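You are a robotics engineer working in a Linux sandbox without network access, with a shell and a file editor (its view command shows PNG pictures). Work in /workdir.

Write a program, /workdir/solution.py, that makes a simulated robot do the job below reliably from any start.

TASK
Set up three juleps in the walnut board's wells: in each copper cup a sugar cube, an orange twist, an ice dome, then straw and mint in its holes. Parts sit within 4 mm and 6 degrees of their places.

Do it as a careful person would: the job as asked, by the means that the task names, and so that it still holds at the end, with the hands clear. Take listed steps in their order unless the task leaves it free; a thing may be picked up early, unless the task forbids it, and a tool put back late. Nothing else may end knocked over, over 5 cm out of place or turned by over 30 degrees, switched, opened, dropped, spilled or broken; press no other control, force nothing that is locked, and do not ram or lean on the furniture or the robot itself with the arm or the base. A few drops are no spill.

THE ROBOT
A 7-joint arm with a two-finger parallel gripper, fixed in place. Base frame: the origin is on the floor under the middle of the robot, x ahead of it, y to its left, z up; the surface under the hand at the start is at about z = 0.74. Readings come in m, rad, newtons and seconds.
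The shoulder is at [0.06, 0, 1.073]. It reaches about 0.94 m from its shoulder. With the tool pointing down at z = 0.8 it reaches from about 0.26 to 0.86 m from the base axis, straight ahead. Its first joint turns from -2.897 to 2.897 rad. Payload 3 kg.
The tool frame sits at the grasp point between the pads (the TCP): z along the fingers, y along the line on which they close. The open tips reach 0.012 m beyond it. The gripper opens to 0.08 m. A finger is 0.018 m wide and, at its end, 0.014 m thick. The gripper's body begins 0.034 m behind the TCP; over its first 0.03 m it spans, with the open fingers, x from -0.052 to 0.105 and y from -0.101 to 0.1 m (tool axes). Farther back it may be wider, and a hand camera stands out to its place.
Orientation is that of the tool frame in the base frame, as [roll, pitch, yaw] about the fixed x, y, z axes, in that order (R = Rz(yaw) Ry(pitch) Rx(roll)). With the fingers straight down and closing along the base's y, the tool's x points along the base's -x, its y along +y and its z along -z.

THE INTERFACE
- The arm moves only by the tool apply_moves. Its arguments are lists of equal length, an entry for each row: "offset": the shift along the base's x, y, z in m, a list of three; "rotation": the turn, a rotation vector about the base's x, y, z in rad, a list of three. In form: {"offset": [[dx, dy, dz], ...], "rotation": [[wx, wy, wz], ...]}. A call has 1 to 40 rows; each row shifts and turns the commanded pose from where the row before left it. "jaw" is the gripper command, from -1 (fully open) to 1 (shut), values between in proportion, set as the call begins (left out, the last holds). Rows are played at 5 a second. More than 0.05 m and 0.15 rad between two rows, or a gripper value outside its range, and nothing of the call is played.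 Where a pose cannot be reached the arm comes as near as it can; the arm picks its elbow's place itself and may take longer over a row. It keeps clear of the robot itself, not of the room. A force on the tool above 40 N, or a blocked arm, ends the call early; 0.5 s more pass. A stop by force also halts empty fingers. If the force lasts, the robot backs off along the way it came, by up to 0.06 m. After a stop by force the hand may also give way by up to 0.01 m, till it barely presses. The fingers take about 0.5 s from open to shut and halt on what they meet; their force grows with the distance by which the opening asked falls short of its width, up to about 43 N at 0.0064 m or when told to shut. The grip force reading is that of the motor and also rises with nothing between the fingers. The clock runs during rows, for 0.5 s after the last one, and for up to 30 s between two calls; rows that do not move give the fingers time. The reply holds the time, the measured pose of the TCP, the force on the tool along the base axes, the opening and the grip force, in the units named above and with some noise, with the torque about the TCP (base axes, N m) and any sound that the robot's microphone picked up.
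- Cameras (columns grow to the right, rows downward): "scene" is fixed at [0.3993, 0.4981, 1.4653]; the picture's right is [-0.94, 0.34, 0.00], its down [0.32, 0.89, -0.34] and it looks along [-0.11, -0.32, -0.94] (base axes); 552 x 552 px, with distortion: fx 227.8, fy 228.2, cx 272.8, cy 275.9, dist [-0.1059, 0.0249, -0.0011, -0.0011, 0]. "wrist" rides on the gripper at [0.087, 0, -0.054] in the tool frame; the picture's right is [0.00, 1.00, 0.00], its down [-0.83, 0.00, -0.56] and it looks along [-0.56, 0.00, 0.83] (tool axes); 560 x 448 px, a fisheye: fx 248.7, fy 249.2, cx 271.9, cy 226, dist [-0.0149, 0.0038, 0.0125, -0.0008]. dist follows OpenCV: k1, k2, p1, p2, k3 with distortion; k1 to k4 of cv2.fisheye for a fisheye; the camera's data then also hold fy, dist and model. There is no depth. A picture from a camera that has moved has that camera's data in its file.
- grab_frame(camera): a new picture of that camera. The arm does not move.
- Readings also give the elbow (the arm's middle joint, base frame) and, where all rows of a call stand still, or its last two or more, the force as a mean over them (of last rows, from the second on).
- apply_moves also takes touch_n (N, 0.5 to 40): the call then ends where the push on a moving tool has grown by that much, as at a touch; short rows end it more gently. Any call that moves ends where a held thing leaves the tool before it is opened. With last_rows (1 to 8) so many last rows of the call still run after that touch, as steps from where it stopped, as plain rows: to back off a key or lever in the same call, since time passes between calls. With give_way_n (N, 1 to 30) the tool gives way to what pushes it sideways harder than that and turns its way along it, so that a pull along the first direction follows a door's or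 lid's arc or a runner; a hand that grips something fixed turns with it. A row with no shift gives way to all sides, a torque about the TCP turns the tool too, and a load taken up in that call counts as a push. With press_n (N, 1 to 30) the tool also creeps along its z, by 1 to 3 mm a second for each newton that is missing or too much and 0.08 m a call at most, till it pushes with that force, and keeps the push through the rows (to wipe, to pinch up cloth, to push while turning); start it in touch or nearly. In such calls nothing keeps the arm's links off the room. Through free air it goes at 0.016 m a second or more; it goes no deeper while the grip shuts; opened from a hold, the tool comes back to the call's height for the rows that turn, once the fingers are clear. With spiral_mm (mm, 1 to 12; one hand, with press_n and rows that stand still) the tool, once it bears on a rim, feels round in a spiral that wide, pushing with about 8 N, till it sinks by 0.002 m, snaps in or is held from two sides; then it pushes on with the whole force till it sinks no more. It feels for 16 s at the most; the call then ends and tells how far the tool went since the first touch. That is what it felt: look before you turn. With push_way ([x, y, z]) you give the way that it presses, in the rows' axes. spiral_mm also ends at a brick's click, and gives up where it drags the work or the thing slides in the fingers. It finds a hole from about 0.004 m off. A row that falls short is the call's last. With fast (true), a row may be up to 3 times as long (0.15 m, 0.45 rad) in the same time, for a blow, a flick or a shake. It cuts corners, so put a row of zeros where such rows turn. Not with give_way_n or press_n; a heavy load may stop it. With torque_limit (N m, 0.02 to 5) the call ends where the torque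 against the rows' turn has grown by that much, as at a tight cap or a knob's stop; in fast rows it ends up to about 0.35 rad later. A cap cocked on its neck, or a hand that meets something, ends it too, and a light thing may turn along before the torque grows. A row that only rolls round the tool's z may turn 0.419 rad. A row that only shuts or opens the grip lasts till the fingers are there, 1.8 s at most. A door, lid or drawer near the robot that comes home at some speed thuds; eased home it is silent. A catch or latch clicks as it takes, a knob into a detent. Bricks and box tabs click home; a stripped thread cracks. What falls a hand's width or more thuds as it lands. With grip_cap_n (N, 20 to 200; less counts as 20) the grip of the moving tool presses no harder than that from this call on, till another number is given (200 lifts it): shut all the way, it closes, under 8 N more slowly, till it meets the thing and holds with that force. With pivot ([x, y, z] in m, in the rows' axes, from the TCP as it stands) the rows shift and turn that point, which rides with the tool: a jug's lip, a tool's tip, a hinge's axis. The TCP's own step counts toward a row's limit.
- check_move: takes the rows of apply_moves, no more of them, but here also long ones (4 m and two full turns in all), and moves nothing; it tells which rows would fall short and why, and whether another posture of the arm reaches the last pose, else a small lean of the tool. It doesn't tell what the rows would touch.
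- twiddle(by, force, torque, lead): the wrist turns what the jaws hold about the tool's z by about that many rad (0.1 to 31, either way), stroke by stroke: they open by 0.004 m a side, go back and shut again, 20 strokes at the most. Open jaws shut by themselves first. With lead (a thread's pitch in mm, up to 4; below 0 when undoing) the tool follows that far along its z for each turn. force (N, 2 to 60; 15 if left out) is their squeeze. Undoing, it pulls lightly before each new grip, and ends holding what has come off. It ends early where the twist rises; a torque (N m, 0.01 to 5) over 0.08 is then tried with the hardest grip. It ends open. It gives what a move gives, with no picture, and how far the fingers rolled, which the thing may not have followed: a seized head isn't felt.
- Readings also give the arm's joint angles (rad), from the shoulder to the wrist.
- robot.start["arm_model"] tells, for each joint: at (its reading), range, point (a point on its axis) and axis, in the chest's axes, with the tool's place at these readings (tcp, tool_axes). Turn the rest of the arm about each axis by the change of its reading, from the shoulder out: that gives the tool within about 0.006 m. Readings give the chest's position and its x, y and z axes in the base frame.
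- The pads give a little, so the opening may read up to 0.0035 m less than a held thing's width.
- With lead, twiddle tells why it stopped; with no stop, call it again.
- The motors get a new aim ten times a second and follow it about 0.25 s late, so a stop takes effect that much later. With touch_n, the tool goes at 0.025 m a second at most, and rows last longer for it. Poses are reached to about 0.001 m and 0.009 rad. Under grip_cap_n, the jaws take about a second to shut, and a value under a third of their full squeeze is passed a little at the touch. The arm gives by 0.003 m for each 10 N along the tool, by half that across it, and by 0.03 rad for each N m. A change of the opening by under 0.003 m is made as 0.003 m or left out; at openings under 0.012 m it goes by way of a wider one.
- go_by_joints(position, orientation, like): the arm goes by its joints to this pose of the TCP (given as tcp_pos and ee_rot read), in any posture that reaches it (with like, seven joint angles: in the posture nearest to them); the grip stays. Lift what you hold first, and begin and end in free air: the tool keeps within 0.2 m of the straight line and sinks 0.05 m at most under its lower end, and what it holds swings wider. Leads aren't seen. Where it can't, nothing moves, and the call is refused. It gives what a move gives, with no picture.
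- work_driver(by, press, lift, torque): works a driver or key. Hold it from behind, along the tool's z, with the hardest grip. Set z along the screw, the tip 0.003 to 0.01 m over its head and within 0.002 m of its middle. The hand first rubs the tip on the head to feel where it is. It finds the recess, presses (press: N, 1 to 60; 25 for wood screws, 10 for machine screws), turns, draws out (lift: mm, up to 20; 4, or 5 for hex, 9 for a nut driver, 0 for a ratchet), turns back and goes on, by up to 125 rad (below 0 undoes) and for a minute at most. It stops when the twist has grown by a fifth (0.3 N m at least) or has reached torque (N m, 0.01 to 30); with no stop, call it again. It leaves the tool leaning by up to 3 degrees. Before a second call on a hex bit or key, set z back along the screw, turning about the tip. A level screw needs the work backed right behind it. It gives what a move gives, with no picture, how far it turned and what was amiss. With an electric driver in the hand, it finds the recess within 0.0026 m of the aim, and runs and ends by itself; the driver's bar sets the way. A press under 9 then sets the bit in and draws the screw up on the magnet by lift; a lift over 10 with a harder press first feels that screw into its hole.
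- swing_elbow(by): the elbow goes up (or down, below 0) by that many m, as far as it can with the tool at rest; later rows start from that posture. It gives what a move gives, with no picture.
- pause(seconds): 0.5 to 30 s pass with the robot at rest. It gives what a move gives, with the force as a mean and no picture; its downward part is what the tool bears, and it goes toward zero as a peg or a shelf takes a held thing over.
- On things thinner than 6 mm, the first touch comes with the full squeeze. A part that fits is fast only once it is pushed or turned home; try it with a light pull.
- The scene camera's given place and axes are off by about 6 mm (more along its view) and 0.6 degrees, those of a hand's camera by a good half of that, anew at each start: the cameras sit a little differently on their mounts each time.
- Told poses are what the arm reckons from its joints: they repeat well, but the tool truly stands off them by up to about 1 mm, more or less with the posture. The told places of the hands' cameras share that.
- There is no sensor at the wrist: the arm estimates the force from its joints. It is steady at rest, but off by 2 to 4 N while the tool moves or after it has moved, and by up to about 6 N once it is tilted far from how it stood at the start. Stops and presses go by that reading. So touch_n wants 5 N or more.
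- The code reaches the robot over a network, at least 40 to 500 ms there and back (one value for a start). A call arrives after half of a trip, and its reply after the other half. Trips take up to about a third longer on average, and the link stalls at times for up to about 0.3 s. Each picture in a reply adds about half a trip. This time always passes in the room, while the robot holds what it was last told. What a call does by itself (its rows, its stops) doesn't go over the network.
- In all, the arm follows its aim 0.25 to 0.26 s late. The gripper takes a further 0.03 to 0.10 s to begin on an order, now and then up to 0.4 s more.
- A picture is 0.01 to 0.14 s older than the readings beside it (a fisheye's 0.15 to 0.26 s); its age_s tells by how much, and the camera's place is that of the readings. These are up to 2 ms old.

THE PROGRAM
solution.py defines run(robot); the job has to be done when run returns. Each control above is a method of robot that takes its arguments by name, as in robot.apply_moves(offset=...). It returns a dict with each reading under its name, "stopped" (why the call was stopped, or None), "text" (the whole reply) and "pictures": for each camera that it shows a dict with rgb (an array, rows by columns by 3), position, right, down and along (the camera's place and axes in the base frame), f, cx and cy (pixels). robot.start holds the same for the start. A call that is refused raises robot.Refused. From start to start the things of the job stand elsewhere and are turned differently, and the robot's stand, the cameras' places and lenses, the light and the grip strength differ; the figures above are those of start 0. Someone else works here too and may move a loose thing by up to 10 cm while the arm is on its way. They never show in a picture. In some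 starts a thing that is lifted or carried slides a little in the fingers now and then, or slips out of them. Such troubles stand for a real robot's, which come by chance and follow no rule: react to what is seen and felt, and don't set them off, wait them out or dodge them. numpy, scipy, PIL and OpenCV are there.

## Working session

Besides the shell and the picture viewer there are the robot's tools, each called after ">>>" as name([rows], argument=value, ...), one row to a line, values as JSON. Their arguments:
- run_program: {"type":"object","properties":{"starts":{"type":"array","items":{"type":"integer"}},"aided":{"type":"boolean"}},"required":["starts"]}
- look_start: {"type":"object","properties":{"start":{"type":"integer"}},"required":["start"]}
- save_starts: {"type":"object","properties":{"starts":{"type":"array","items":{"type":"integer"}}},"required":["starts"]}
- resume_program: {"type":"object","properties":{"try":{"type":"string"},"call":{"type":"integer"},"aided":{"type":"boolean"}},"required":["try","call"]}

Start 0 reads:
time_s: 0.0
tcp_pos: [0.3895, 0.1294, 1.0761]
ee_rot: [3.141, 0.0, -3.141]
contact_force: [0.0, 0.0, 0.0]
moment: [0.0, 0.0, 0.0]
grip_width: 0.08
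finger_force: 0.1
joint angles: [0.436, -0.616, -0.058, 2.642, -0.037, 1.115, 0.405]
elbow: [-0.0419, -0.0531, 1.3791]
chest position: [-0.0001, -0.0001, 1.073]
chest axes: [[1.0, 0.0, 0.0], [0.0, 1.0, 0.0], [0.0, 0.0, 1.0]]
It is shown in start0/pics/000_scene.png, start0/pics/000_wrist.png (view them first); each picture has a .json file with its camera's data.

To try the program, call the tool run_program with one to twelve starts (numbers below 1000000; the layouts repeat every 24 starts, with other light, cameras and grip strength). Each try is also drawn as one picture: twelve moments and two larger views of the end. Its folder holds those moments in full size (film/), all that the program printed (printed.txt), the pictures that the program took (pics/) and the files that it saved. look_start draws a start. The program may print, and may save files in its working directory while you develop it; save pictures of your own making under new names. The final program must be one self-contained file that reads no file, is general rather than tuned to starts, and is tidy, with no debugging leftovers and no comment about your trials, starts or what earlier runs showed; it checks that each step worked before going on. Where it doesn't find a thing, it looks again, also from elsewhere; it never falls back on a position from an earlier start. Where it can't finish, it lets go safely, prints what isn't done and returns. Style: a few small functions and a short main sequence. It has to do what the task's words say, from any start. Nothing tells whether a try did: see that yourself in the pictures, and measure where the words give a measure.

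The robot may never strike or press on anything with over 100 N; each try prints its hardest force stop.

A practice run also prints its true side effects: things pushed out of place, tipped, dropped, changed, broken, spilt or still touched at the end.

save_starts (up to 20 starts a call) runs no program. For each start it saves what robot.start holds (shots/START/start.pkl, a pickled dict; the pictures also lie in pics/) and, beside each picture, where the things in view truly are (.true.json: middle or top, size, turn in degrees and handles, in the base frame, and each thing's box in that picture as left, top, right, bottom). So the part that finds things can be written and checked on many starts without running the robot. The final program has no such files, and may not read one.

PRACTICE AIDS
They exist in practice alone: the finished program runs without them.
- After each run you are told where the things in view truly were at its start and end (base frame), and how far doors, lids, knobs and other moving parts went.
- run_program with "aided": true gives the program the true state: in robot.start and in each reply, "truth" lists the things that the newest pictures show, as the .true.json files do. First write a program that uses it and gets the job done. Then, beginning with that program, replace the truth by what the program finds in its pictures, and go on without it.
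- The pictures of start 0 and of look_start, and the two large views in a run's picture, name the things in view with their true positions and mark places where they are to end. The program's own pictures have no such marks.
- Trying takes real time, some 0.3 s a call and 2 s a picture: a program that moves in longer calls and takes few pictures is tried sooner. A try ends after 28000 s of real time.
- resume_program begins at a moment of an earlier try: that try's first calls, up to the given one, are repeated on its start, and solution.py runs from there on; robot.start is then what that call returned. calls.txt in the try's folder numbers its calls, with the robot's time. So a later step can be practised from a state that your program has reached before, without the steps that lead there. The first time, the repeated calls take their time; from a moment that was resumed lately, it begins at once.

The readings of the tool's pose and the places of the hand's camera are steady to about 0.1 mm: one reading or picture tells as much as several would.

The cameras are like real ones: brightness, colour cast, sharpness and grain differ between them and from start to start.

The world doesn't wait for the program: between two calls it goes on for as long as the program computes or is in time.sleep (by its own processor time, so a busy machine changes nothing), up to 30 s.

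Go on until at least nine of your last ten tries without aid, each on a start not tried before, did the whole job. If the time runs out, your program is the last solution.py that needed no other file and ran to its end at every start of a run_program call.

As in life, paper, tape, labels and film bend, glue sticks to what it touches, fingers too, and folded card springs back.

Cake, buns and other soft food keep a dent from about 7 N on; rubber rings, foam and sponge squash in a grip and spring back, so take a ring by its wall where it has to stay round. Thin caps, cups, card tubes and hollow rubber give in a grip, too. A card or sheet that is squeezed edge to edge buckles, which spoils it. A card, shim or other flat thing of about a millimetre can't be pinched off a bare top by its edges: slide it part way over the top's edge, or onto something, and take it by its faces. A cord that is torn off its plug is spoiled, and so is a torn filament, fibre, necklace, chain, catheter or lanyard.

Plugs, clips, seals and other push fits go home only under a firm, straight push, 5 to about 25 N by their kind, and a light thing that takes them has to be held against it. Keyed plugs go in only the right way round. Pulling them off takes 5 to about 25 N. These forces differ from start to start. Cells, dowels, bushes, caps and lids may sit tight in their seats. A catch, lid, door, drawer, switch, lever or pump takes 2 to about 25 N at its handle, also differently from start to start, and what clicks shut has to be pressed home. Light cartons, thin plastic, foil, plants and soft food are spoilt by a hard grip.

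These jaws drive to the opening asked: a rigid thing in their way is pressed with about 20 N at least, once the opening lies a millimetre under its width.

```bash
cd /workdir; ls -laR . | head -50; cat start0/pics/*.json; nproc; free -g; python3 -c "import cv2, numpy, scipy; print(cv2.__version__, numpy.__version__, scipy.__version__)"; pip list 2>/dev/null
```

```text
.:
total 16
drwxr-xr-x  4 agent agent 4096 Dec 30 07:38 .
drwxr-xr-x 22 root  root  4096 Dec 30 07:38 ..
drwxr-xr-x  2 agent agent 4096 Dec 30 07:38 pics
drwxr-xr-x  3 agent agent 4096 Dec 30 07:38 start0

./pics:
total 8
drwxr-xr-x 2 agent agent 4096 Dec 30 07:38 .
drwxr-xr-x 4 agent agent 4096 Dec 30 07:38 ..

./start0:
total 12
drwxr-xr-x 3 agent agent 4096 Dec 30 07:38 .
drwxr-xr-x 4 agent agent 4096 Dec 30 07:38 ..
drwxr-xr-x 2 agent agent 4096 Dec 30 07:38 pics

./start0/pics:
total 912
drwxr-xr-x 2 agent agent   4096 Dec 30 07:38 .
drwxr-xr-x 3 agent agent   4096 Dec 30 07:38 ..
-rw-r--r-- 1 agent agent    276 Jan  1  1970 000_scene.json
-rw-r--r-- 1 agent agent 489241 Jan  1  1970 000_scene.png
-rw-r--r-- 1 agent agent    270 Jan  1  1970 000_wrist.json
-rw-r--r-- 1 agent agent 422177 Jan  1  1970 000_wrist.png
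{"position": [0.3993, 0.4981, 1.4653], "right": [-0.9422, 0.3351, 0.0], "down": [0.3152, 0.886, -0.3401], "along": [-0.114, -0.3204, -0.9404], "f": 227.8, "cx": 272.8, "cy": 275.9, "fy": 228.2, "dist": [-0.1059, 0.0249, -0.0011, -0.0011, 0], "model": "radial", "age_s": 0.111}{"position": [0.3028, 0.1295, 1.1303], "right": [-0.0009, 1.0, -0.0], "down": [0.8268, 0.0008, 0.5624], "along": [0.5624, 0.0005, -0.8268], "f": 248.7, "cx": 271.9, "cy": 226.0, "fy": 249.2, "dist": [-0.0149, 0.0038, 0.0125, -0.0008], "model": "fisheye", "age_s": 0.202}2
               total        used        free      shared  buff/cache   available
Mem:               3           0           3           0           0           3
Swap:              0           0           0
4.12.0 2.3.5 1.16.1
```

View /workdir/start0/pics/000_scene.png

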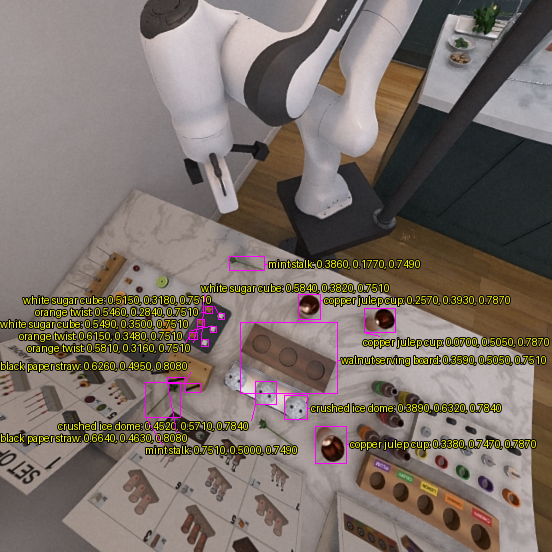

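View /workdir/start0/pics/000_wrist.png

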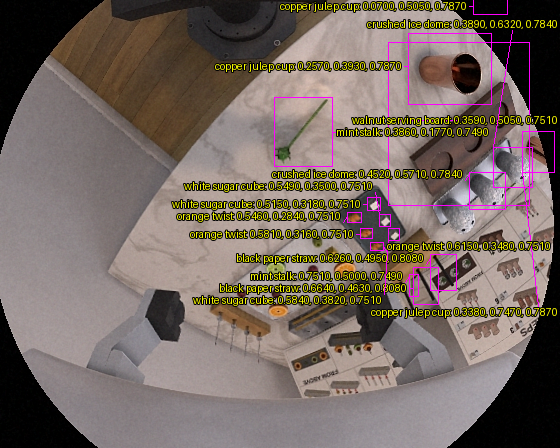

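>>> save_starts(starts=[0,1,2,3,4,5,6,7,8,9,10,11])

```text
shots/0: start.pkl, pics/000_scene.true.json, pics/000_wrist.true.json
shots/1: start.pkl, pics/000_scene.true.json, pics/000_wrist.true.json
shots/2: start.pkl, pics/000_scene.true.json, pics/000_wrist.true.json
shots/3: start.pkl, pics/000_scene.true.json, pics/000_wrist.true.json
shots/4: start.pkl, pics/000_scene.true.json, pics/000_wrist.true.json
shots/5: start.pkl, pics/000_scene.true.json, pics/000_wrist.true.json
shots/6: start.pkl, pics/000_scene.true.json, pics/000_wrist.true.json
shots/7: start.pkl, pics/000_scene.true.json, pics/000_wrist.true.json
shots/8: start.pkl, pics/000_scene.true.json, pics/000_wrist.true.json
shots/9: start.pkl, pics/000_scene.true.json, pics/000_wrist.true.json
shots/10: start.pkl, pics/000_scene.true.json, pics/000_wrist.true.json
shots/11: start.pkl, pics/000_scene.true.json, pics/000_wrist.true.json
```

```bash
cd /workdir; ls -R shots | head -40; cat shots/0/pics/*scene*.true.json
```

```text
shots:
0
1
10
11
2
3
4
5
6
7
8
9

shots/0:
pics
start.pkl

shots/0/pics:
000_scene.json
000_scene.png
000_scene.true.json
000_wrist.json
000_wrist.png
000_wrist.true.json

shots/1:
pics
start.pkl

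shots/1/pics:
000_scene.json
000_scene.png
000_scene.true.json
000_wrist.json
000_wrist.png
000_wrist.true.json

shots/10:
pics
{"time_s": 0.0, "things": [{"name": "walnut serving board", "centre": [0.359, 0.505, 0.751], "size": [0.27, 0.095, 0.022], "yaw": -45.0, "tilt": 0, "foot_top_z": [0.74, 0.762], "box": [240, 322, 337, 393]}, {"name": "copper julep cup", "centre": [0.257, 0.393, 0.787], "size": [0.06, 0.06, 0.095], "yaw": 1.0, "tilt": 0, "foot_top_z": [0.74, 0.835], "box": [298, 294, 320, 319]}, {"name": "white sugar cube", "centre": [0.515, 0.318, 0.751], "size": [0.015, 0.015, 0.015], "yaw": -47.0, "tilt": 0, "foot_top_z": [0.744, 0.759], "box": [218, 313, 224, 319]}, {"name": "orange twist", "centre": [0.546, 0.284, 0.751], "size": [0.024, 0.016, 0.014], "yaw": -53.0, "tilt": 0, "foot_top_z": [0.744, 0.758], "box": [205, 306, 212, 313]}, {"name": "crushed ice dome", "centre": [0.389, 0.632, 0.784], "size": [0.058, 0.058, 0.08], "yaw": -44.0, "tilt": 0, "foot_top_z": [0.744, 0.823], "box": [284, 395, 307, 419]}, {"name": "black paper straw", "centre": [0.626, 0.495, 0.808], "size": [0.007, 0.007, 0.125], "yaw": -40.0, "tilt": 0, "foot_top_z": [0.746, 0.871], "box": [185, 383, 200, 392]}, {"name": "mint stalk", "centre": [0.386, 0.177, 0.749], "size": [0.033, 0.031, 0.124], "yaw": 53.0, "tilt": 83, "foot_top_z": [0.726, 0.772], "box": [229, 256, 264, 270]}, {"name": "copper julep cup", "centre": [0.07, 0.505, 0.787], "size": [0.06, 0.06, 0.095], "yaw": -133.0, "tilt": 0, "foot_top_z": [0.74, 0.835], "box": [364, 308, 395, 332]}, {"name": "white sugar cube", "centre": [0.549, 0.35, 0.751], "size": [0.015, 0.015, 0.015], "yaw": -40.0, "tilt": 0, "foot_top_z": [0.744, 0.759], "box": [210, 326, 216, 332]}, {"name": "orange twist", "centre": [0.581, 0.316, 0.751], "size":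 [0.024, 0.016, 0.014], "yaw": -47.0, "tilt": 0, "foot_top_z": [0.744, 0.758], "box": [197, 319, 204, 326]}, {"name": "crushed ice dome", "centre": [0.452, 0.571, 0.784], "size": [0.058, 0.058, 0.08], "yaw": -44.0, "tilt": 0, "foot_top_z": [0.744, 0.823], "box": [255, 381, 276, 404]}, {"name": "black paper straw", "centre": [0.664, 0.463, 0.808], "size": [0.007, 0.007, 0.125], "yaw": -40.0, "tilt": 0, "foot_top_z": [0.746, 0.871], "box": [167, 377, 185, 383]}, {"name": "mint stalk", "centre": [0.751, 0.5, 0.749], "size": [0.033, 0.031, 0.124], "yaw": -64.0, "tilt": 83, "foot_top_z": [0.726, 0.772], "box": [145, 382, 180, 417]}, {"name": "copper julep cup", "centre": [0.338, 0.747, 0.787], "size": [0.06, 0.06, 0.095], "yaw": -44.0, "tilt": 0, "foot_top_z": [0.74, 0.835], "box": [315, 426, 346, 463]}, {"name": "white sugar cube", "centre": [0.584, 0.382, 0.751], "size": [0.015, 0.015, 0.015], "yaw": -33.0, "tilt": 0, "foot_top_z": [0.744, 0.759], "box": [201, 339, 208, 346]}, {"name": "orange twist", "centre": [0.615, 0.348, 0.751], "size": [0.024, 0.016, 0.014], "yaw": -41.0, "tilt": 0, "foot_top_z": [0.744, 0.758], "box": [189, 332, 197, 339]}]}
```

```bash
cd /workdir; cat > tools_show.py <<'EOF'
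import json,sys
for s in sys.argv[1:]:
    T={}
    for c in ('scene','wrist'):
        d=json.load(open(f'shots/{s}/pics/000_{c}.true.json'))
        for t in d['things']:
            T[(t['name'],tuple(t['centre']))]=t
        ks=[k for k in d if k!='things']
    print('start',s,ks)
    for k in sorted(T):
        t=T[k]
        print('  ',t['name'],t['centre'],t['size'],t['yaw'],t['tilt'],t['foot_top_z'],{k:v for k,v in t.items() if k not in('name','centre','size','yaw','tilt','foot_top_z','box')})
EOF
python3 tools_show.py 0 1 2; python3 - <<'EOF'
import pickle
d=pickle.load(open('shots/0/start.pkl','rb'))
for k,v in d.items():
    if k!='pictures': print(k,v)
for k,v in d['pictures'].items(): print(k,{a:(b if a!='rgb' else b.shape) for a,b in v.items()})
EOF
```

```text
start 0 ['time_s']
   black paper straw [0.626, 0.495, 0.808] [0.007, 0.007, 0.125] -40.0 0 [0.746, 0.871] {}
   black paper straw [0.664, 0.463, 0.808] [0.007, 0.007, 0.125] -40.0 0 [0.746, 0.871] {}
   copper julep cup [0.07, 0.505, 0.787] [0.06, 0.06, 0.095] -133.0 0 [0.74, 0.835] {}
   copper julep cup [0.257, 0.393, 0.787] [0.06, 0.06, 0.095] 1.0 0 [0.74, 0.835] {}
   copper julep cup [0.338, 0.747, 0.787] [0.06, 0.06, 0.095] -44.0 0 [0.74, 0.835] {}
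   crushed ice dome [0.389, 0.632, 0.784] [0.058, 0.058, 0.08] -44.0 0 [0.744, 0.823] {}
   crushed ice dome [0.452, 0.571, 0.784] [0.058, 0.058, 0.08] -44.0 0 [0.744, 0.823] {}
   mint stalk [0.386, 0.177, 0.749] [0.033, 0.031, 0.124] 53.0 83 [0.726, 0.772] {}
   mint stalk [0.751, 0.5, 0.749] [0.033, 0.031, 0.124] -64.0 83 [0.726, 0.772] {}
   orange twist [0.546, 0.284, 0.751] [0.024, 0.016, 0.014] -53.0 0 [0.744, 0.758] {}
   orange twist [0.581, 0.316, 0.751] [0.024, 0.016, 0.014] -47.0 0 [0.744, 0.758] {}
   orange twist [0.615, 0.348, 0.751] [0.024, 0.016, 0.014] -41.0 0 [0.744, 0.758] {}
   walnut serving board [0.359, 0.505, 0.751] [0.27, 0.095, 0.022] -45.0 0 [0.74, 0.762] {}
   white sugar cube [0.515, 0.318, 0.751] [0.015, 0.015, 0.015] -47.0 0 [0.744, 0.759] {}
   white sugar cube [0.549, 0.35, 0.751] [0.015, 0.015, 0.015] -40.0 0 [0.744, 0.759] {}
   white sugar cube [0.584, 0.382, 0.751] [0.015, 0.015, 0.015] -33.0 0 [0.744, 0.759] {}
start 1 ['time_s']
   black paper straw [0.593, 0.544, 0.808] [0.007, 0.007, 0.125] -45.0 0 [0.746, 0.871] {}
   black paper straw [0.629, 0.508, 0.808] [0.007, 0.007, 0.125] -45.0 0 [0.746, 0.871] {}
   copper julep cup [0.128, 0.607, 0.787] [0.06, 0.06, 0.095] -133.0 0 [0.74, 0.835] {}
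   copper julep cup [0.327, 0.833, 0.787] [0.06, 0.06, 0.095] -37.0 0 [0.74, 0.835] {}
   copper julep cup [0.433, 0.734, 0.787] [0.06, 0.06, 0.095] 125.0 0 [0.74, 0.835] {}
   crushed ice dome [0.327, 0.692, 0.784] [0.058, 0.058, 0.08] -46.0 0 [0.744, 0.823] {}
   crushed ice dome [0.389, 0.629, 0.784] [0.058, 0.058, 0.08] -46.0 0 [0.744, 0.823] {}
   mint stalk [0.27, 0.414, 0.749] [0.033, 0.031, 0.124] -160.0 83 [0.726, 0.772] {}
   mint stalk [0.361, 0.283, 0.749] [0.033, 0.031, 0.124] -71.0 83 [0.726, 0.772] {}
   orange twist [0.52, 0.326, 0.751] [0.024, 0.016, 0.014] -44.0 0 [0.744, 0.758] {}
   orange twist [0.548, 0.363, 0.751] [0.024, 0.016, 0.014] -38.0 0 [0.744, 0.758] {}
   orange twist [0.577, 0.4, 0.751] [0.024, 0.016, 0.014] -32.0 0 [0.744, 0.758] {}
   walnut serving board [0.346, 0.516, 0.751] [0.27, 0.095, 0.022] -45.0 0 [0.74, 0.762] {}
   white sugar cube [0.483, 0.354, 0.751] [0.015, 0.015, 0.015] -38.0 0 [0.744, 0.759] {}
   white sugar cube [0.512, 0.391, 0.751] [0.015, 0.015, 0.015] -31.0 0 [0.744, 0.759] {}
   white sugar cube [0.541, 0.428, 0.751] [0.015, 0.015, 0.015] -24.0 0 [0.744, 0.759] {}
start 2 ['time_s']
   black paper straw [0.629, 0.576, 0.808] [0.007, 0.007, 0.125] -53.0 0 [0.746, 0.871] {}
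   black paper straw [0.659, 0.536, 0.808] [0.007, 0.007, 0.125] -53.0 0 [0.746, 0.871] {}
   copper julep cup [0.101, 0.602, 0.787] [0.06, 0.06, 0.095] -74.0 0 [0.74, 0.835] {}
   copper julep cup [0.281, 0.756, 0.787] [0.06, 0.06, 0.095] -69.0 0 [0.74, 0.835] {}
   copper julep cup [0.433, 0.812, 0.787] [0.06, 0.06, 0.095] 49.0 0 [0.74, 0.835] {}
   crushed ice dome [0.344, 0.659, 0.784] [0.058, 0.058, 0.08] -31.0 0 [0.744, 0.823] {}
   crushed ice dome [0.42, 0.614, 0.784] [0.058, 0.058, 0.08] -31.0 0 [0.744, 0.823] {}
   mint stalk [0.533, 0.279, 0.753] [0.033, 0.031, 0.124] 124.0 79 [0.725, 0.782] {}
   mint stalk [0.58, 0.642, 0.749] [0.033, 0.031, 0.124] 135.0 83 [0.726, 0.772] {}
   orange twist [0.513, 0.366, 0.751] [0.024, 0.016, 0.014] -57.0 0 [0.744, 0.758] {}
   orange twist [0.549, 0.396, 0.751] [0.024, 0.016, 0.014] -51.0 0 [0.744, 0.758] {}
   orange twist [0.586, 0.425, 0.751] [0.024, 0.016, 0.014] -45.0 0 [0.744, 0.758] {}
   walnut serving board [0.28, 0.477, 0.751] [0.27, 0.095, 0.022] 135.0 0 [0.74, 0.762] {}
   white sugar cube [0.484, 0.402, 0.751] [0.015, 0.015, 0.015] -51.0 0 [0.744, 0.759] {}
   white sugar cube [0.52, 0.432, 0.751] [0.015, 0.015, 0.015] -44.0 0 [0.744, 0.759] {}
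   white sugar cube [0.557, 0.461, 0.751] [0.015, 0.015, 0.015] -37.0 0 [0.744, 0.759] {}
stopped None
text time_s: 0.0
tcp_pos: [0.3895, 0.1294, 1.0761]
ee_rot: [3.141, 0.0, -3.141]
contact_force: [0.0, 0.0, 0.0]
moment: [0.0, 0.0, 0.0]
grip_width: 0.08
finger_force: 0.1
joint angles: [0.436, -0.616, -0.058, 2.642, -0.037, 1.115, 0.405]
elbow: [-0.0419, -0.0531, 1.3791]
chest position: [-0.0001, -0.0001, 1.073]
chest axes: [[1.0, 0.0, 0.0], [0.0, 1.0, 0.0], [0.0, 0.0, 1.0]]
time_s 0.0
tcp_pos [0.3895, 0.1294, 1.0761]
ee_rot [3.141, 0.0, -3.141]
contact_force [0.0, 0.0, 0.0]
moment [0.0, 0.0, 0.0]
grip_width 0.08
finger_force 0.1
joint angles [0.436, -0.616, -0.058, 2.642, -0.037, 1.115, 0.405]
elbow [-0.0419, -0.0531, 1.3791]
chest position [-0.0001, -0.0001, 1.073]
chest axes [[1.0, 0.0, 0.0], [0.0, 1.0, 0.0], [0.0, 0.0, 1.0]]
arm_model {'at': [0.43703, -0.61593, -0.05777, 2.6426, -0.03683, 1.11509, 0.40579], 'range': [[-2.86234, 2.86234], [-1.72788, 1.72788], [-2.86234, 2.86234], [0.10472, 3.03687], [-2.86234, 2.86234], [-0.57596, 3.12414], [-3.64774, 2.07694]], 'point': [[0.06, 0.0, 0.0], [0.06, 0.0, 0.0], [-0.1054, -0.0772, 0.2579], [-0.0425, -0.0531, 0.3055], [0.3088, 0.0946, 0.2103], [0.3088, 0.0946, 0.2103], [0.3895, 0.1294, 0.1032]], 'axis': [[0.0, 0.0, 1.0], [-0.4232, 0.906, 0.0], [-0.5234, -0.2445, 0.8163], [-0.3798, 0.9245, 0.0333], [0.8246, 0.3547, -0.4408], [-0.395, 0.9187, 0.0003], [-0.0007, 0.0, -1.0]], 'slides': [False, False, False, False, False, False, False], 'tcp': [0.3895, 0.1294, 0.0032], 'tool_axes': [[-1.0, -0.0003, 0.0007], [-0.0003, 1.0, 0.0], [-0.0007, 0.0, -1.0]]}
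scene {'position': array([0.3993, 0.4981, 1.4653]), 'right': array([-0.9422,  0.3351,  0.    ]), 'down': array([ 0.3152,  0.886 , -0.3401]), 'along': array([-0.114 , -0.3204, -0.9404]), 'f': 227.8, 'cx': 272.8, 'cy': 275.9, 'fy': 228.2, 'dist': array([-0.1059,  0.0249, -0.0011, -0.0011,  0.    ]), 'model': 'radial', 'age_s': 0.111, 'rgb': (552, 552, 3)}
wrist {'position': array([0.3028, 0.1295, 1.1303]), 'right': array([-9.e-04,  1.e+00, -0.e+00]), 'down': array([8.268e-01, 8.000e-04, 5.624e-01]), 'along': array([ 5.624e-01,  5.000e-04, -8.268e-01]), 'f': 248.7, 'cx': 271.9, 'cy': 226.0, 'fy': 249.2, 'dist': array([-0.0149,  0.0038,  0.0125, -0.0008]), 'model': 'fisheye', 'age_s': 0.202, 'rgb': (448, 560, 3)}
```

>>> save_starts(starts=[12,13,14,15,16,17,18,19,20,21,22,23])

```text
shots/12: start.pkl, pics/000_scene.true.json, pics/000_wrist.true.json
shots/13: start.pkl, pics/000_scene.true.json, pics/000_wrist.true.json
shots/14: start.pkl, pics/000_scene.true.json, pics/000_wrist.true.json
shots/15: start.pkl, pics/000_scene.true.json, pics/000_wrist.true.json
shots/16: start.pkl, pics/000_scene.true.json, pics/000_wrist.true.json
shots/17: start.pkl, pics/000_scene.true.json, pics/000_wrist.true.json
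shots/18: start.pkl, pics/000_scene.true.json, pics/000_wrist.true.json
shots/19: start.pkl, pics/000_scene.true.json, pics/000_wrist.true.json
shots/20: start.pkl, pics/000_scene.true.json, pics/000_wrist.true.json
shots/21: start.pkl, pics/000_scene.true.json, pics/000_wrist.true.json
shots/22: start.pkl, pics/000_scene.true.json, pics/000_wrist.true.json
shots/23: start.pkl, pics/000_scene.true.json, pics/000_wrist.true.json
```

```bash
cd /workdir; mkdir -p v; python3 - <<'EOF'
import pickle,cv2,numpy as np
d=pickle.load(open('shots/0/start.pkl','rb'))
im=d['pictures']['scene']['rgb'][:,:,::-1]
cv2.imwrite('v/a.png',cv2.resize(im[200:552,60:552],None,fx=3,fy=3,interpolation=cv2.INTER_CUBIC))
im=d['pictures']['wrist']['rgb'][:,:,::-1]
cv2.imwrite('v/b.png',cv2.resize(im,None,fx=2.5,fy=2.5,interpolation=cv2.INTER_CUBIC))
EOF
```

```text
(no output)
```

View /workdir/v/a.png

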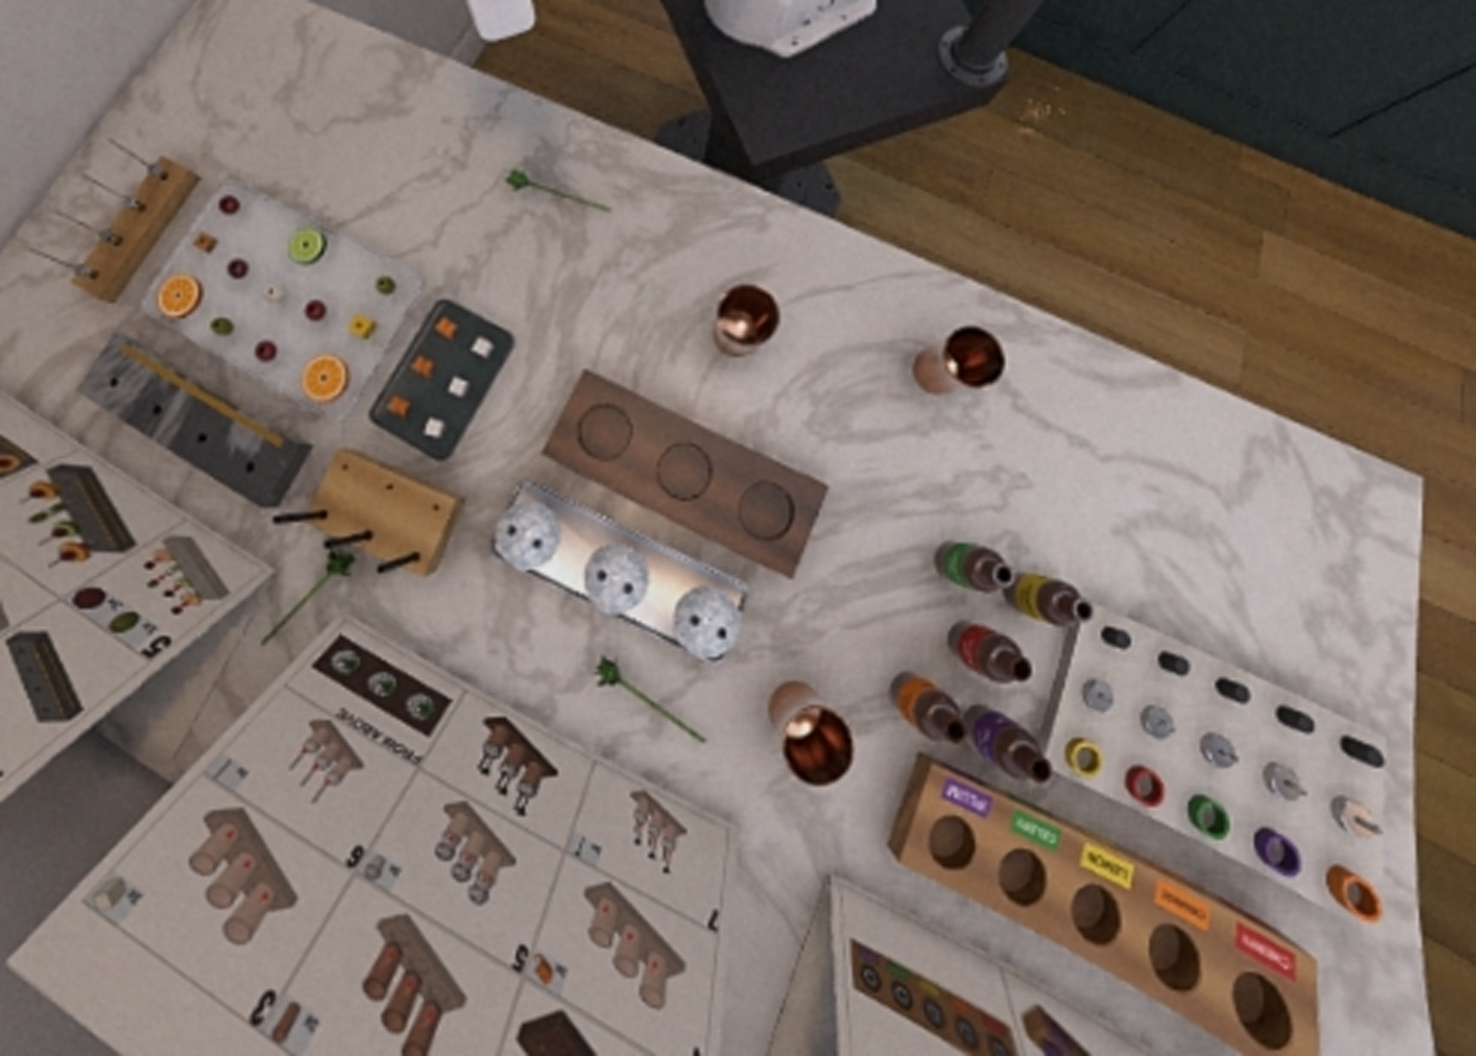

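View /workdir/v/b.png

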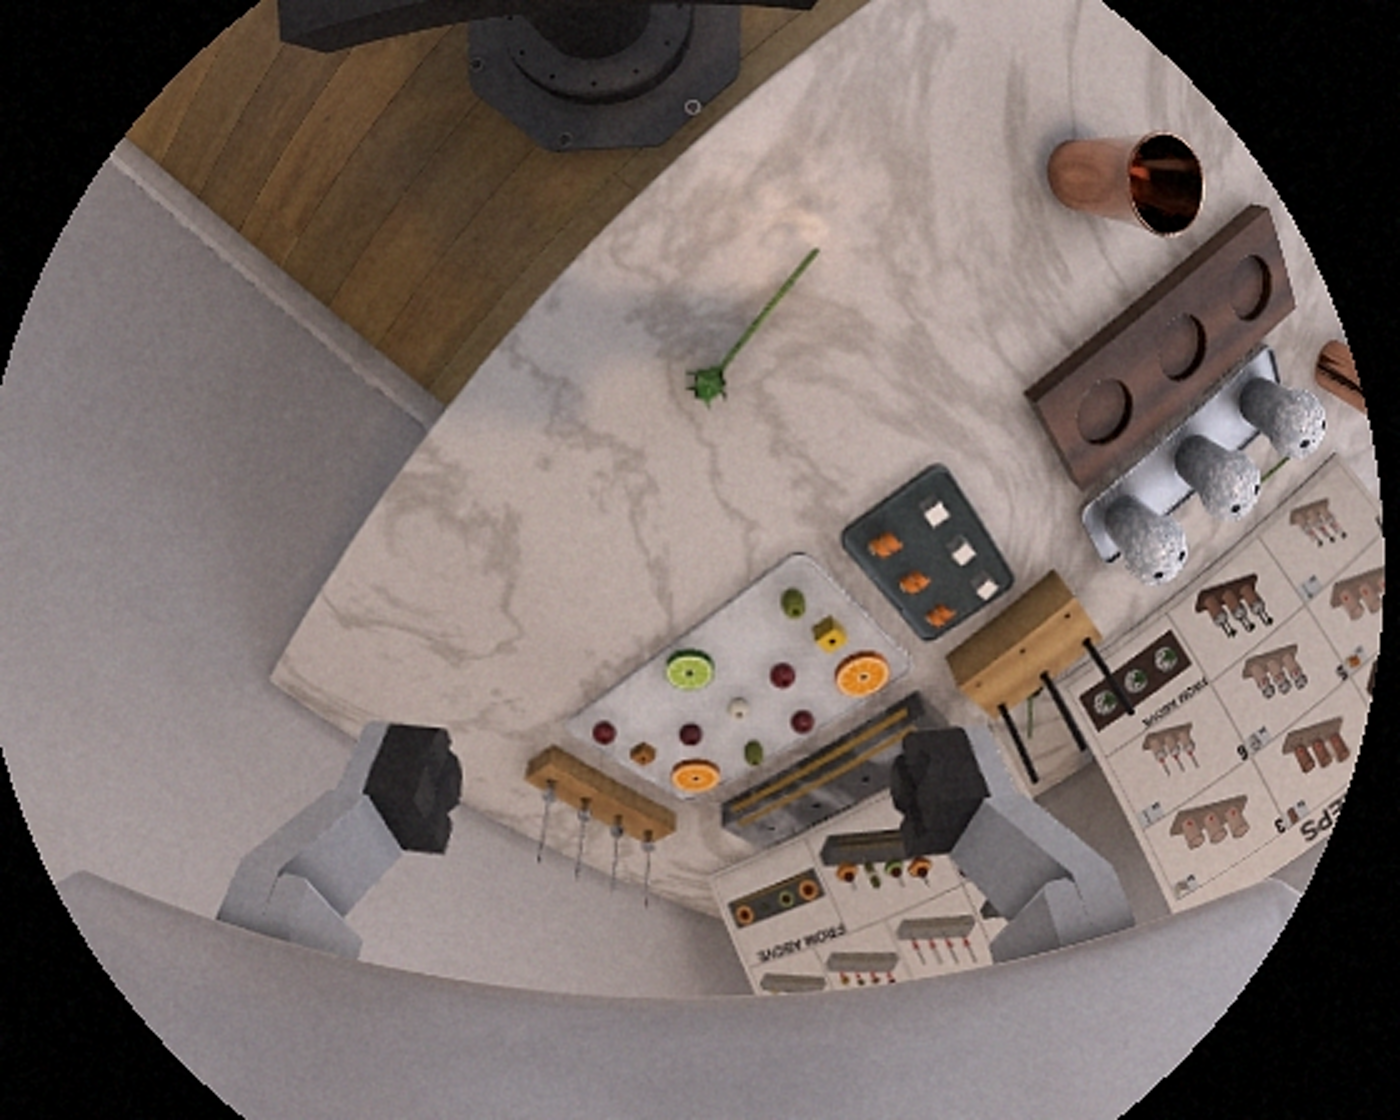

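```bash
cd /workdir; python3 - <<'EOF'
import pickle,cv2,numpy as np
for g in range(4):
    ims=[]
    for s in range(6*g,6*g+6):
        d=pickle.load(open(f'shots/{s}/start.pkl','rb'))
        im=d['pictures']['scene']['rgb'][:,:,::-1].copy()
        cv2.putText(im,str(s),(10,30),0,1,(0,255,255),2)
        ims.append(im)
        p=d['pictures']['scene']; w=d['pictures']['wrist']
        print(s,d['tcp_pos'],d['ee_rot'],p['position'],p['along'],p['f'],p['rgb'].shape,w['f'],w['cx'],w['cy'],np.round(w['position']-np.array(d['tcp_pos']),4),w['along'],d['chest position'])
    cv2.imwrite(f'v/g{g}.png',np.vstack([np.hstack(ims[:3]),np.hstack(ims[3:])]))
EOF
```

```text
0 [0.3895, 0.1294, 1.0761] [3.141, 0.0, -3.141] [0.3993 0.4981 1.4653] [-0.114  -0.3204 -0.9404] 227.8 (552, 552, 3) 248.7 271.9 226.0 [-0.0867  0.0001  0.0542] [ 5.624e-01  5.000e-04 -8.268e-01] [-0.0001, -0.0001, 1.073]
1 [0.3957, 0.2344, 1.0092] [3.141, 0.0, 3.141] [0.0521 0.499  1.4654] [ 0.3521 -0.1797 -0.9186] 306.5 (552, 552, 3) 248.7 271.9 226.0 [-0.0867  0.0002  0.0542] [ 5.633e-01  5.000e-04 -8.262e-01] [0.0001, 0.0, 1.0731]
2 [0.3827, 0.2633, 1.0015] [-3.141, 0.0, 3.141] [0.0528 0.5    1.4641] [ 0.4719  0.0029 -0.8816] 300.7 (552, 552, 3) 248.7 271.9 226.0 [-0.0865 -0.0002  0.0542] [ 0.5619  0.001  -0.8273] [-0.0001, -0.0001, 1.0731]
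3 [0.4195, 0.2794, 1.0382] [-3.142, 0.0, 3.14] [0.399  0.6484 1.4653] [-0.1721 -0.2805 -0.9443] 245.6 (552, 552, 3) 248.7 271.9 226.0 [-0.087   0.0001  0.054 ] [ 5.614e-01 -6.000e-04 -8.275e-01] [-0.0, 0.0, 1.0731]
4 [0.0774, 0.4351, 1.106] [-3.14, 0.002, -3.14] [0.3979 0.649  1.4692] [-0.358  -0.1789 -0.9164] 270.7 (552, 552, 3) 248.7 271.9 226.0 [-0.0869  0.0001  0.0538] [ 0.5638  0.0025 -0.8259] [-0.0, -0.0002, 1.0728]
5 [0.4075, 0.3837, 1.0088] [3.141, 0.0, -3.14] [ 0.4007 -0.4958  1.4667] [ 0.1053  0.7188 -0.6872] 289.6 (552, 552, 3) 248.7 271.9 226.0 [-0.0869 -0.0002  0.0542] [ 5.647e-01  5.000e-04 -8.253e-01] [-0.0001, -0.0001, 1.073]
6 [0.4458, -0.1914, 1.0788] [-3.142, 0.0, -3.142] [0.4009 0.4965 1.47  ] [ 0.1563 -0.6008 -0.7839] 296.9 (552, 552, 3) 248.7 271.9 226.0 [-0.0855 -0.0001  0.0529] [ 0.563  -0.0012 -0.8265] [-0.0001, -0.0002, 1.073]
7 [0.3942, 0.0834, 1.0834] [3.141, 0.0, 3.142] [ 0.0524 -0.4961  1.4656] [ 0.4093  0.6569 -0.6332] 315.8 (552, 552, 3) 248.7 271.9 226.0 [-0.0867 -0.0002  0.0542] [ 0.5623 -0.0011 -0.827 ] [0.0001, 0.0, 1.073]
8 [0.388, 0.2184, 1.0439] [3.141, -0.002, 3.14] [ 0.2218 -0.4967  1.4647] [ 0.3091  0.5506 -0.7755] 288.6 (552, 552, 3) 248.7 271.9 226.0 [-0.0865 -0.0001  0.0543] [ 0.5606  0.0012 -0.8281] [0.0001, -0.0, 1.073]
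9 [0.0751, 0.3785, 1.0203] [3.141, 0.0, -3.142] [0.3988 0.6481 1.4638] [-0.2096 -0.3211 -0.9236] 281.3 (552, 552, 3) 248.7 271.9 226.0 [-0.0867  0.      0.0546] [ 0.5618 -0.0011 -0.8273] [-0.0, -0.0001, 1.073]
10 [0.4202, 0.2424, 1.0105] [3.142, 0.002, -3.142] [ 0.2225 -0.4955  1.3066] [ 0.4356  0.7718 -0.4633] 300.8 (552, 552, 3) 248.7 271.9 226.0 [-0.0868 -0.0002  0.0543] [ 0.5639  0.0016 -0.8258] [-0.0002, -0.0, 1.0731]
11 [0.3689, 0.3149, 1.0116] [-3.142, 0.0, -3.14] [0.3994 0.6473 1.3057] [-0.1131 -0.4589 -0.8813] 249.6 (552, 552, 3) 248.7 271.9 226.0 [-0.0867  0.0002  0.0543] [ 5.614e-01  5.000e-04 -8.275e-01] [0.0002, 0.0, 1.0732]
12 [0.1883, 0.4609, 1.089] [-3.141, 0.0, -3.141] [0.3996 0.5004 1.4649] [-0.0639  0.0696 -0.9955] 242.0 (552, 552, 3) 248.7 271.9 226.0 [-0.0868  0.0001  0.0539] [ 5.629e-01  3.000e-04 -8.265e-01] [0.0001, -0.0001, 1.073]
13 [0.3971, 0.1306, 1.0707] [-3.142, 0.0, 3.141] [0.0515 0.6475 1.4642] [ 0.2625 -0.4319 -0.8629] 239.5 (552, 552, 3) 248.7 271.9 226.0 [-0.0867  0.0001  0.0541] [ 0.5623 -0.0009 -0.8269] [-0.0001, 0.0002, 1.0731]
14 [0.4859, 0.147, 1.0011] [3.142, 0.0, -3.142] [0.401  0.6479 1.4639] [ 0.1803 -0.3539 -0.9177] 237.5 (552, 552, 3) 248.7 271.9 226.0 [-0.0868  0.      0.0544] [ 5.622e-01 -8.000e-04 -8.270e-01] [-0.0001, -0.0001, 1.0732]
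15 [0.4065, 0.3848, 0.9926] [3.142, 0.0, -3.141] [ 0.402  -0.4963  1.4668] [ 0.347   0.639  -0.6865] 281.0 (552, 552, 3) 248.7 271.9 226.0 [-0.0864  0.0002  0.054 ] [ 5.624e-01 -6.000e-04 -8.269e-01] [-0.0001, -0.0, 1.0731]
16 [0.4336, 0.2178, 1.0632] [-3.141, 0.0, -3.141] [0.2216 0.4974 1.4696] [ 0.2794 -0.4437 -0.8515] 265.2 (552, 552, 3) 248.7 271.9 226.0 [-0.0867 -0.0004  0.0538] [ 5.624e-01  2.000e-04 -8.269e-01] [0.0001, -0.0, 1.0729]
17 [0.4603, -0.0486, 1.062] [-3.142, 0.0, -3.142] [0.4002 0.4964 1.4662] [ 0.0433 -0.6214 -0.7823] 275.2 (552, 552, 3) 248.7 271.9 226.0 [-0.0865  0.0002  0.0545] [ 5.614e-01  6.000e-04 -8.275e-01] [0.0001, -0.0001, 1.0729]
18 [0.4039, -0.0043, 1.0908] [-3.141, 0.0, -3.14] [0.2225 0.4974 1.4662] [ 0.4205 -0.4468 -0.7896] 259.5 (552, 552, 3) 248.7 271.9 226.0 [-0.0866  0.      0.0542] [ 0.5614  0.0016 -0.8276] [-0.0001, -0.0001, 1.0729]
19 [0.3905, 0.1145, 1.1224] [-3.14, 0.002, 3.135] [0.4018 0.6461 1.3106] [ 0.2993 -0.6697 -0.6796] 252.3 (552, 552, 3) 248.7 271.9 226.0 [-0.0868  0.0006  0.0537] [ 0.5634 -0.0059 -0.8262] [-0.0, -0.0, 1.073]
20 [0.1366, 0.5427, 1.034] [-3.141, 0.0, 3.14] [0.0502 0.6479 1.4638] [ 0.0443 -0.3468 -0.9369] 237.6 (552, 552, 3) 248.7 271.9 226.0 [-0.0866  0.0002  0.0542] [ 5.631e-01 -7.000e-04 -8.264e-01] [0.0001, 0.0, 1.0732]
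21 [0.0416, 0.3742, 1.035] [-3.14, 0.0, -3.14] [0.3984 0.6494 1.4637] [-0.2751 -0.099  -0.9563] 241.9 (552, 552, 3) 248.7 271.9 226.0 [-0.0868 -0.0002  0.0541] [ 0.5624 -0.0011 -0.827 ] [-0.0002, 0.0001, 1.0732]
22 [0.4763, 0.2142, 1.0187] [-3.142, 0.0, -3.14] [ 0.2232 -0.4962  1.3062] [ 0.5531  0.6518 -0.5189] 290.5 (552, 552, 3) 248.7 271.9 226.0 [-0.087   0.0001  0.0539] [ 5.623e-01  7.000e-04 -8.270e-01] [0.0, -0.0002, 1.0731]
23 [0.3911, 0.1259, 1.0468] [3.142, 0.0, 3.142] [0.4015 0.4978 1.464 ] [ 0.2528 -0.3706 -0.8937] 321.1 (552, 552, 3) 248.7 271.9 226.0 [-0.0861 -0.0001  0.0528] [ 0.5634  0.001  -0.8262] [0.0001, -0.0, 1.0731]
```

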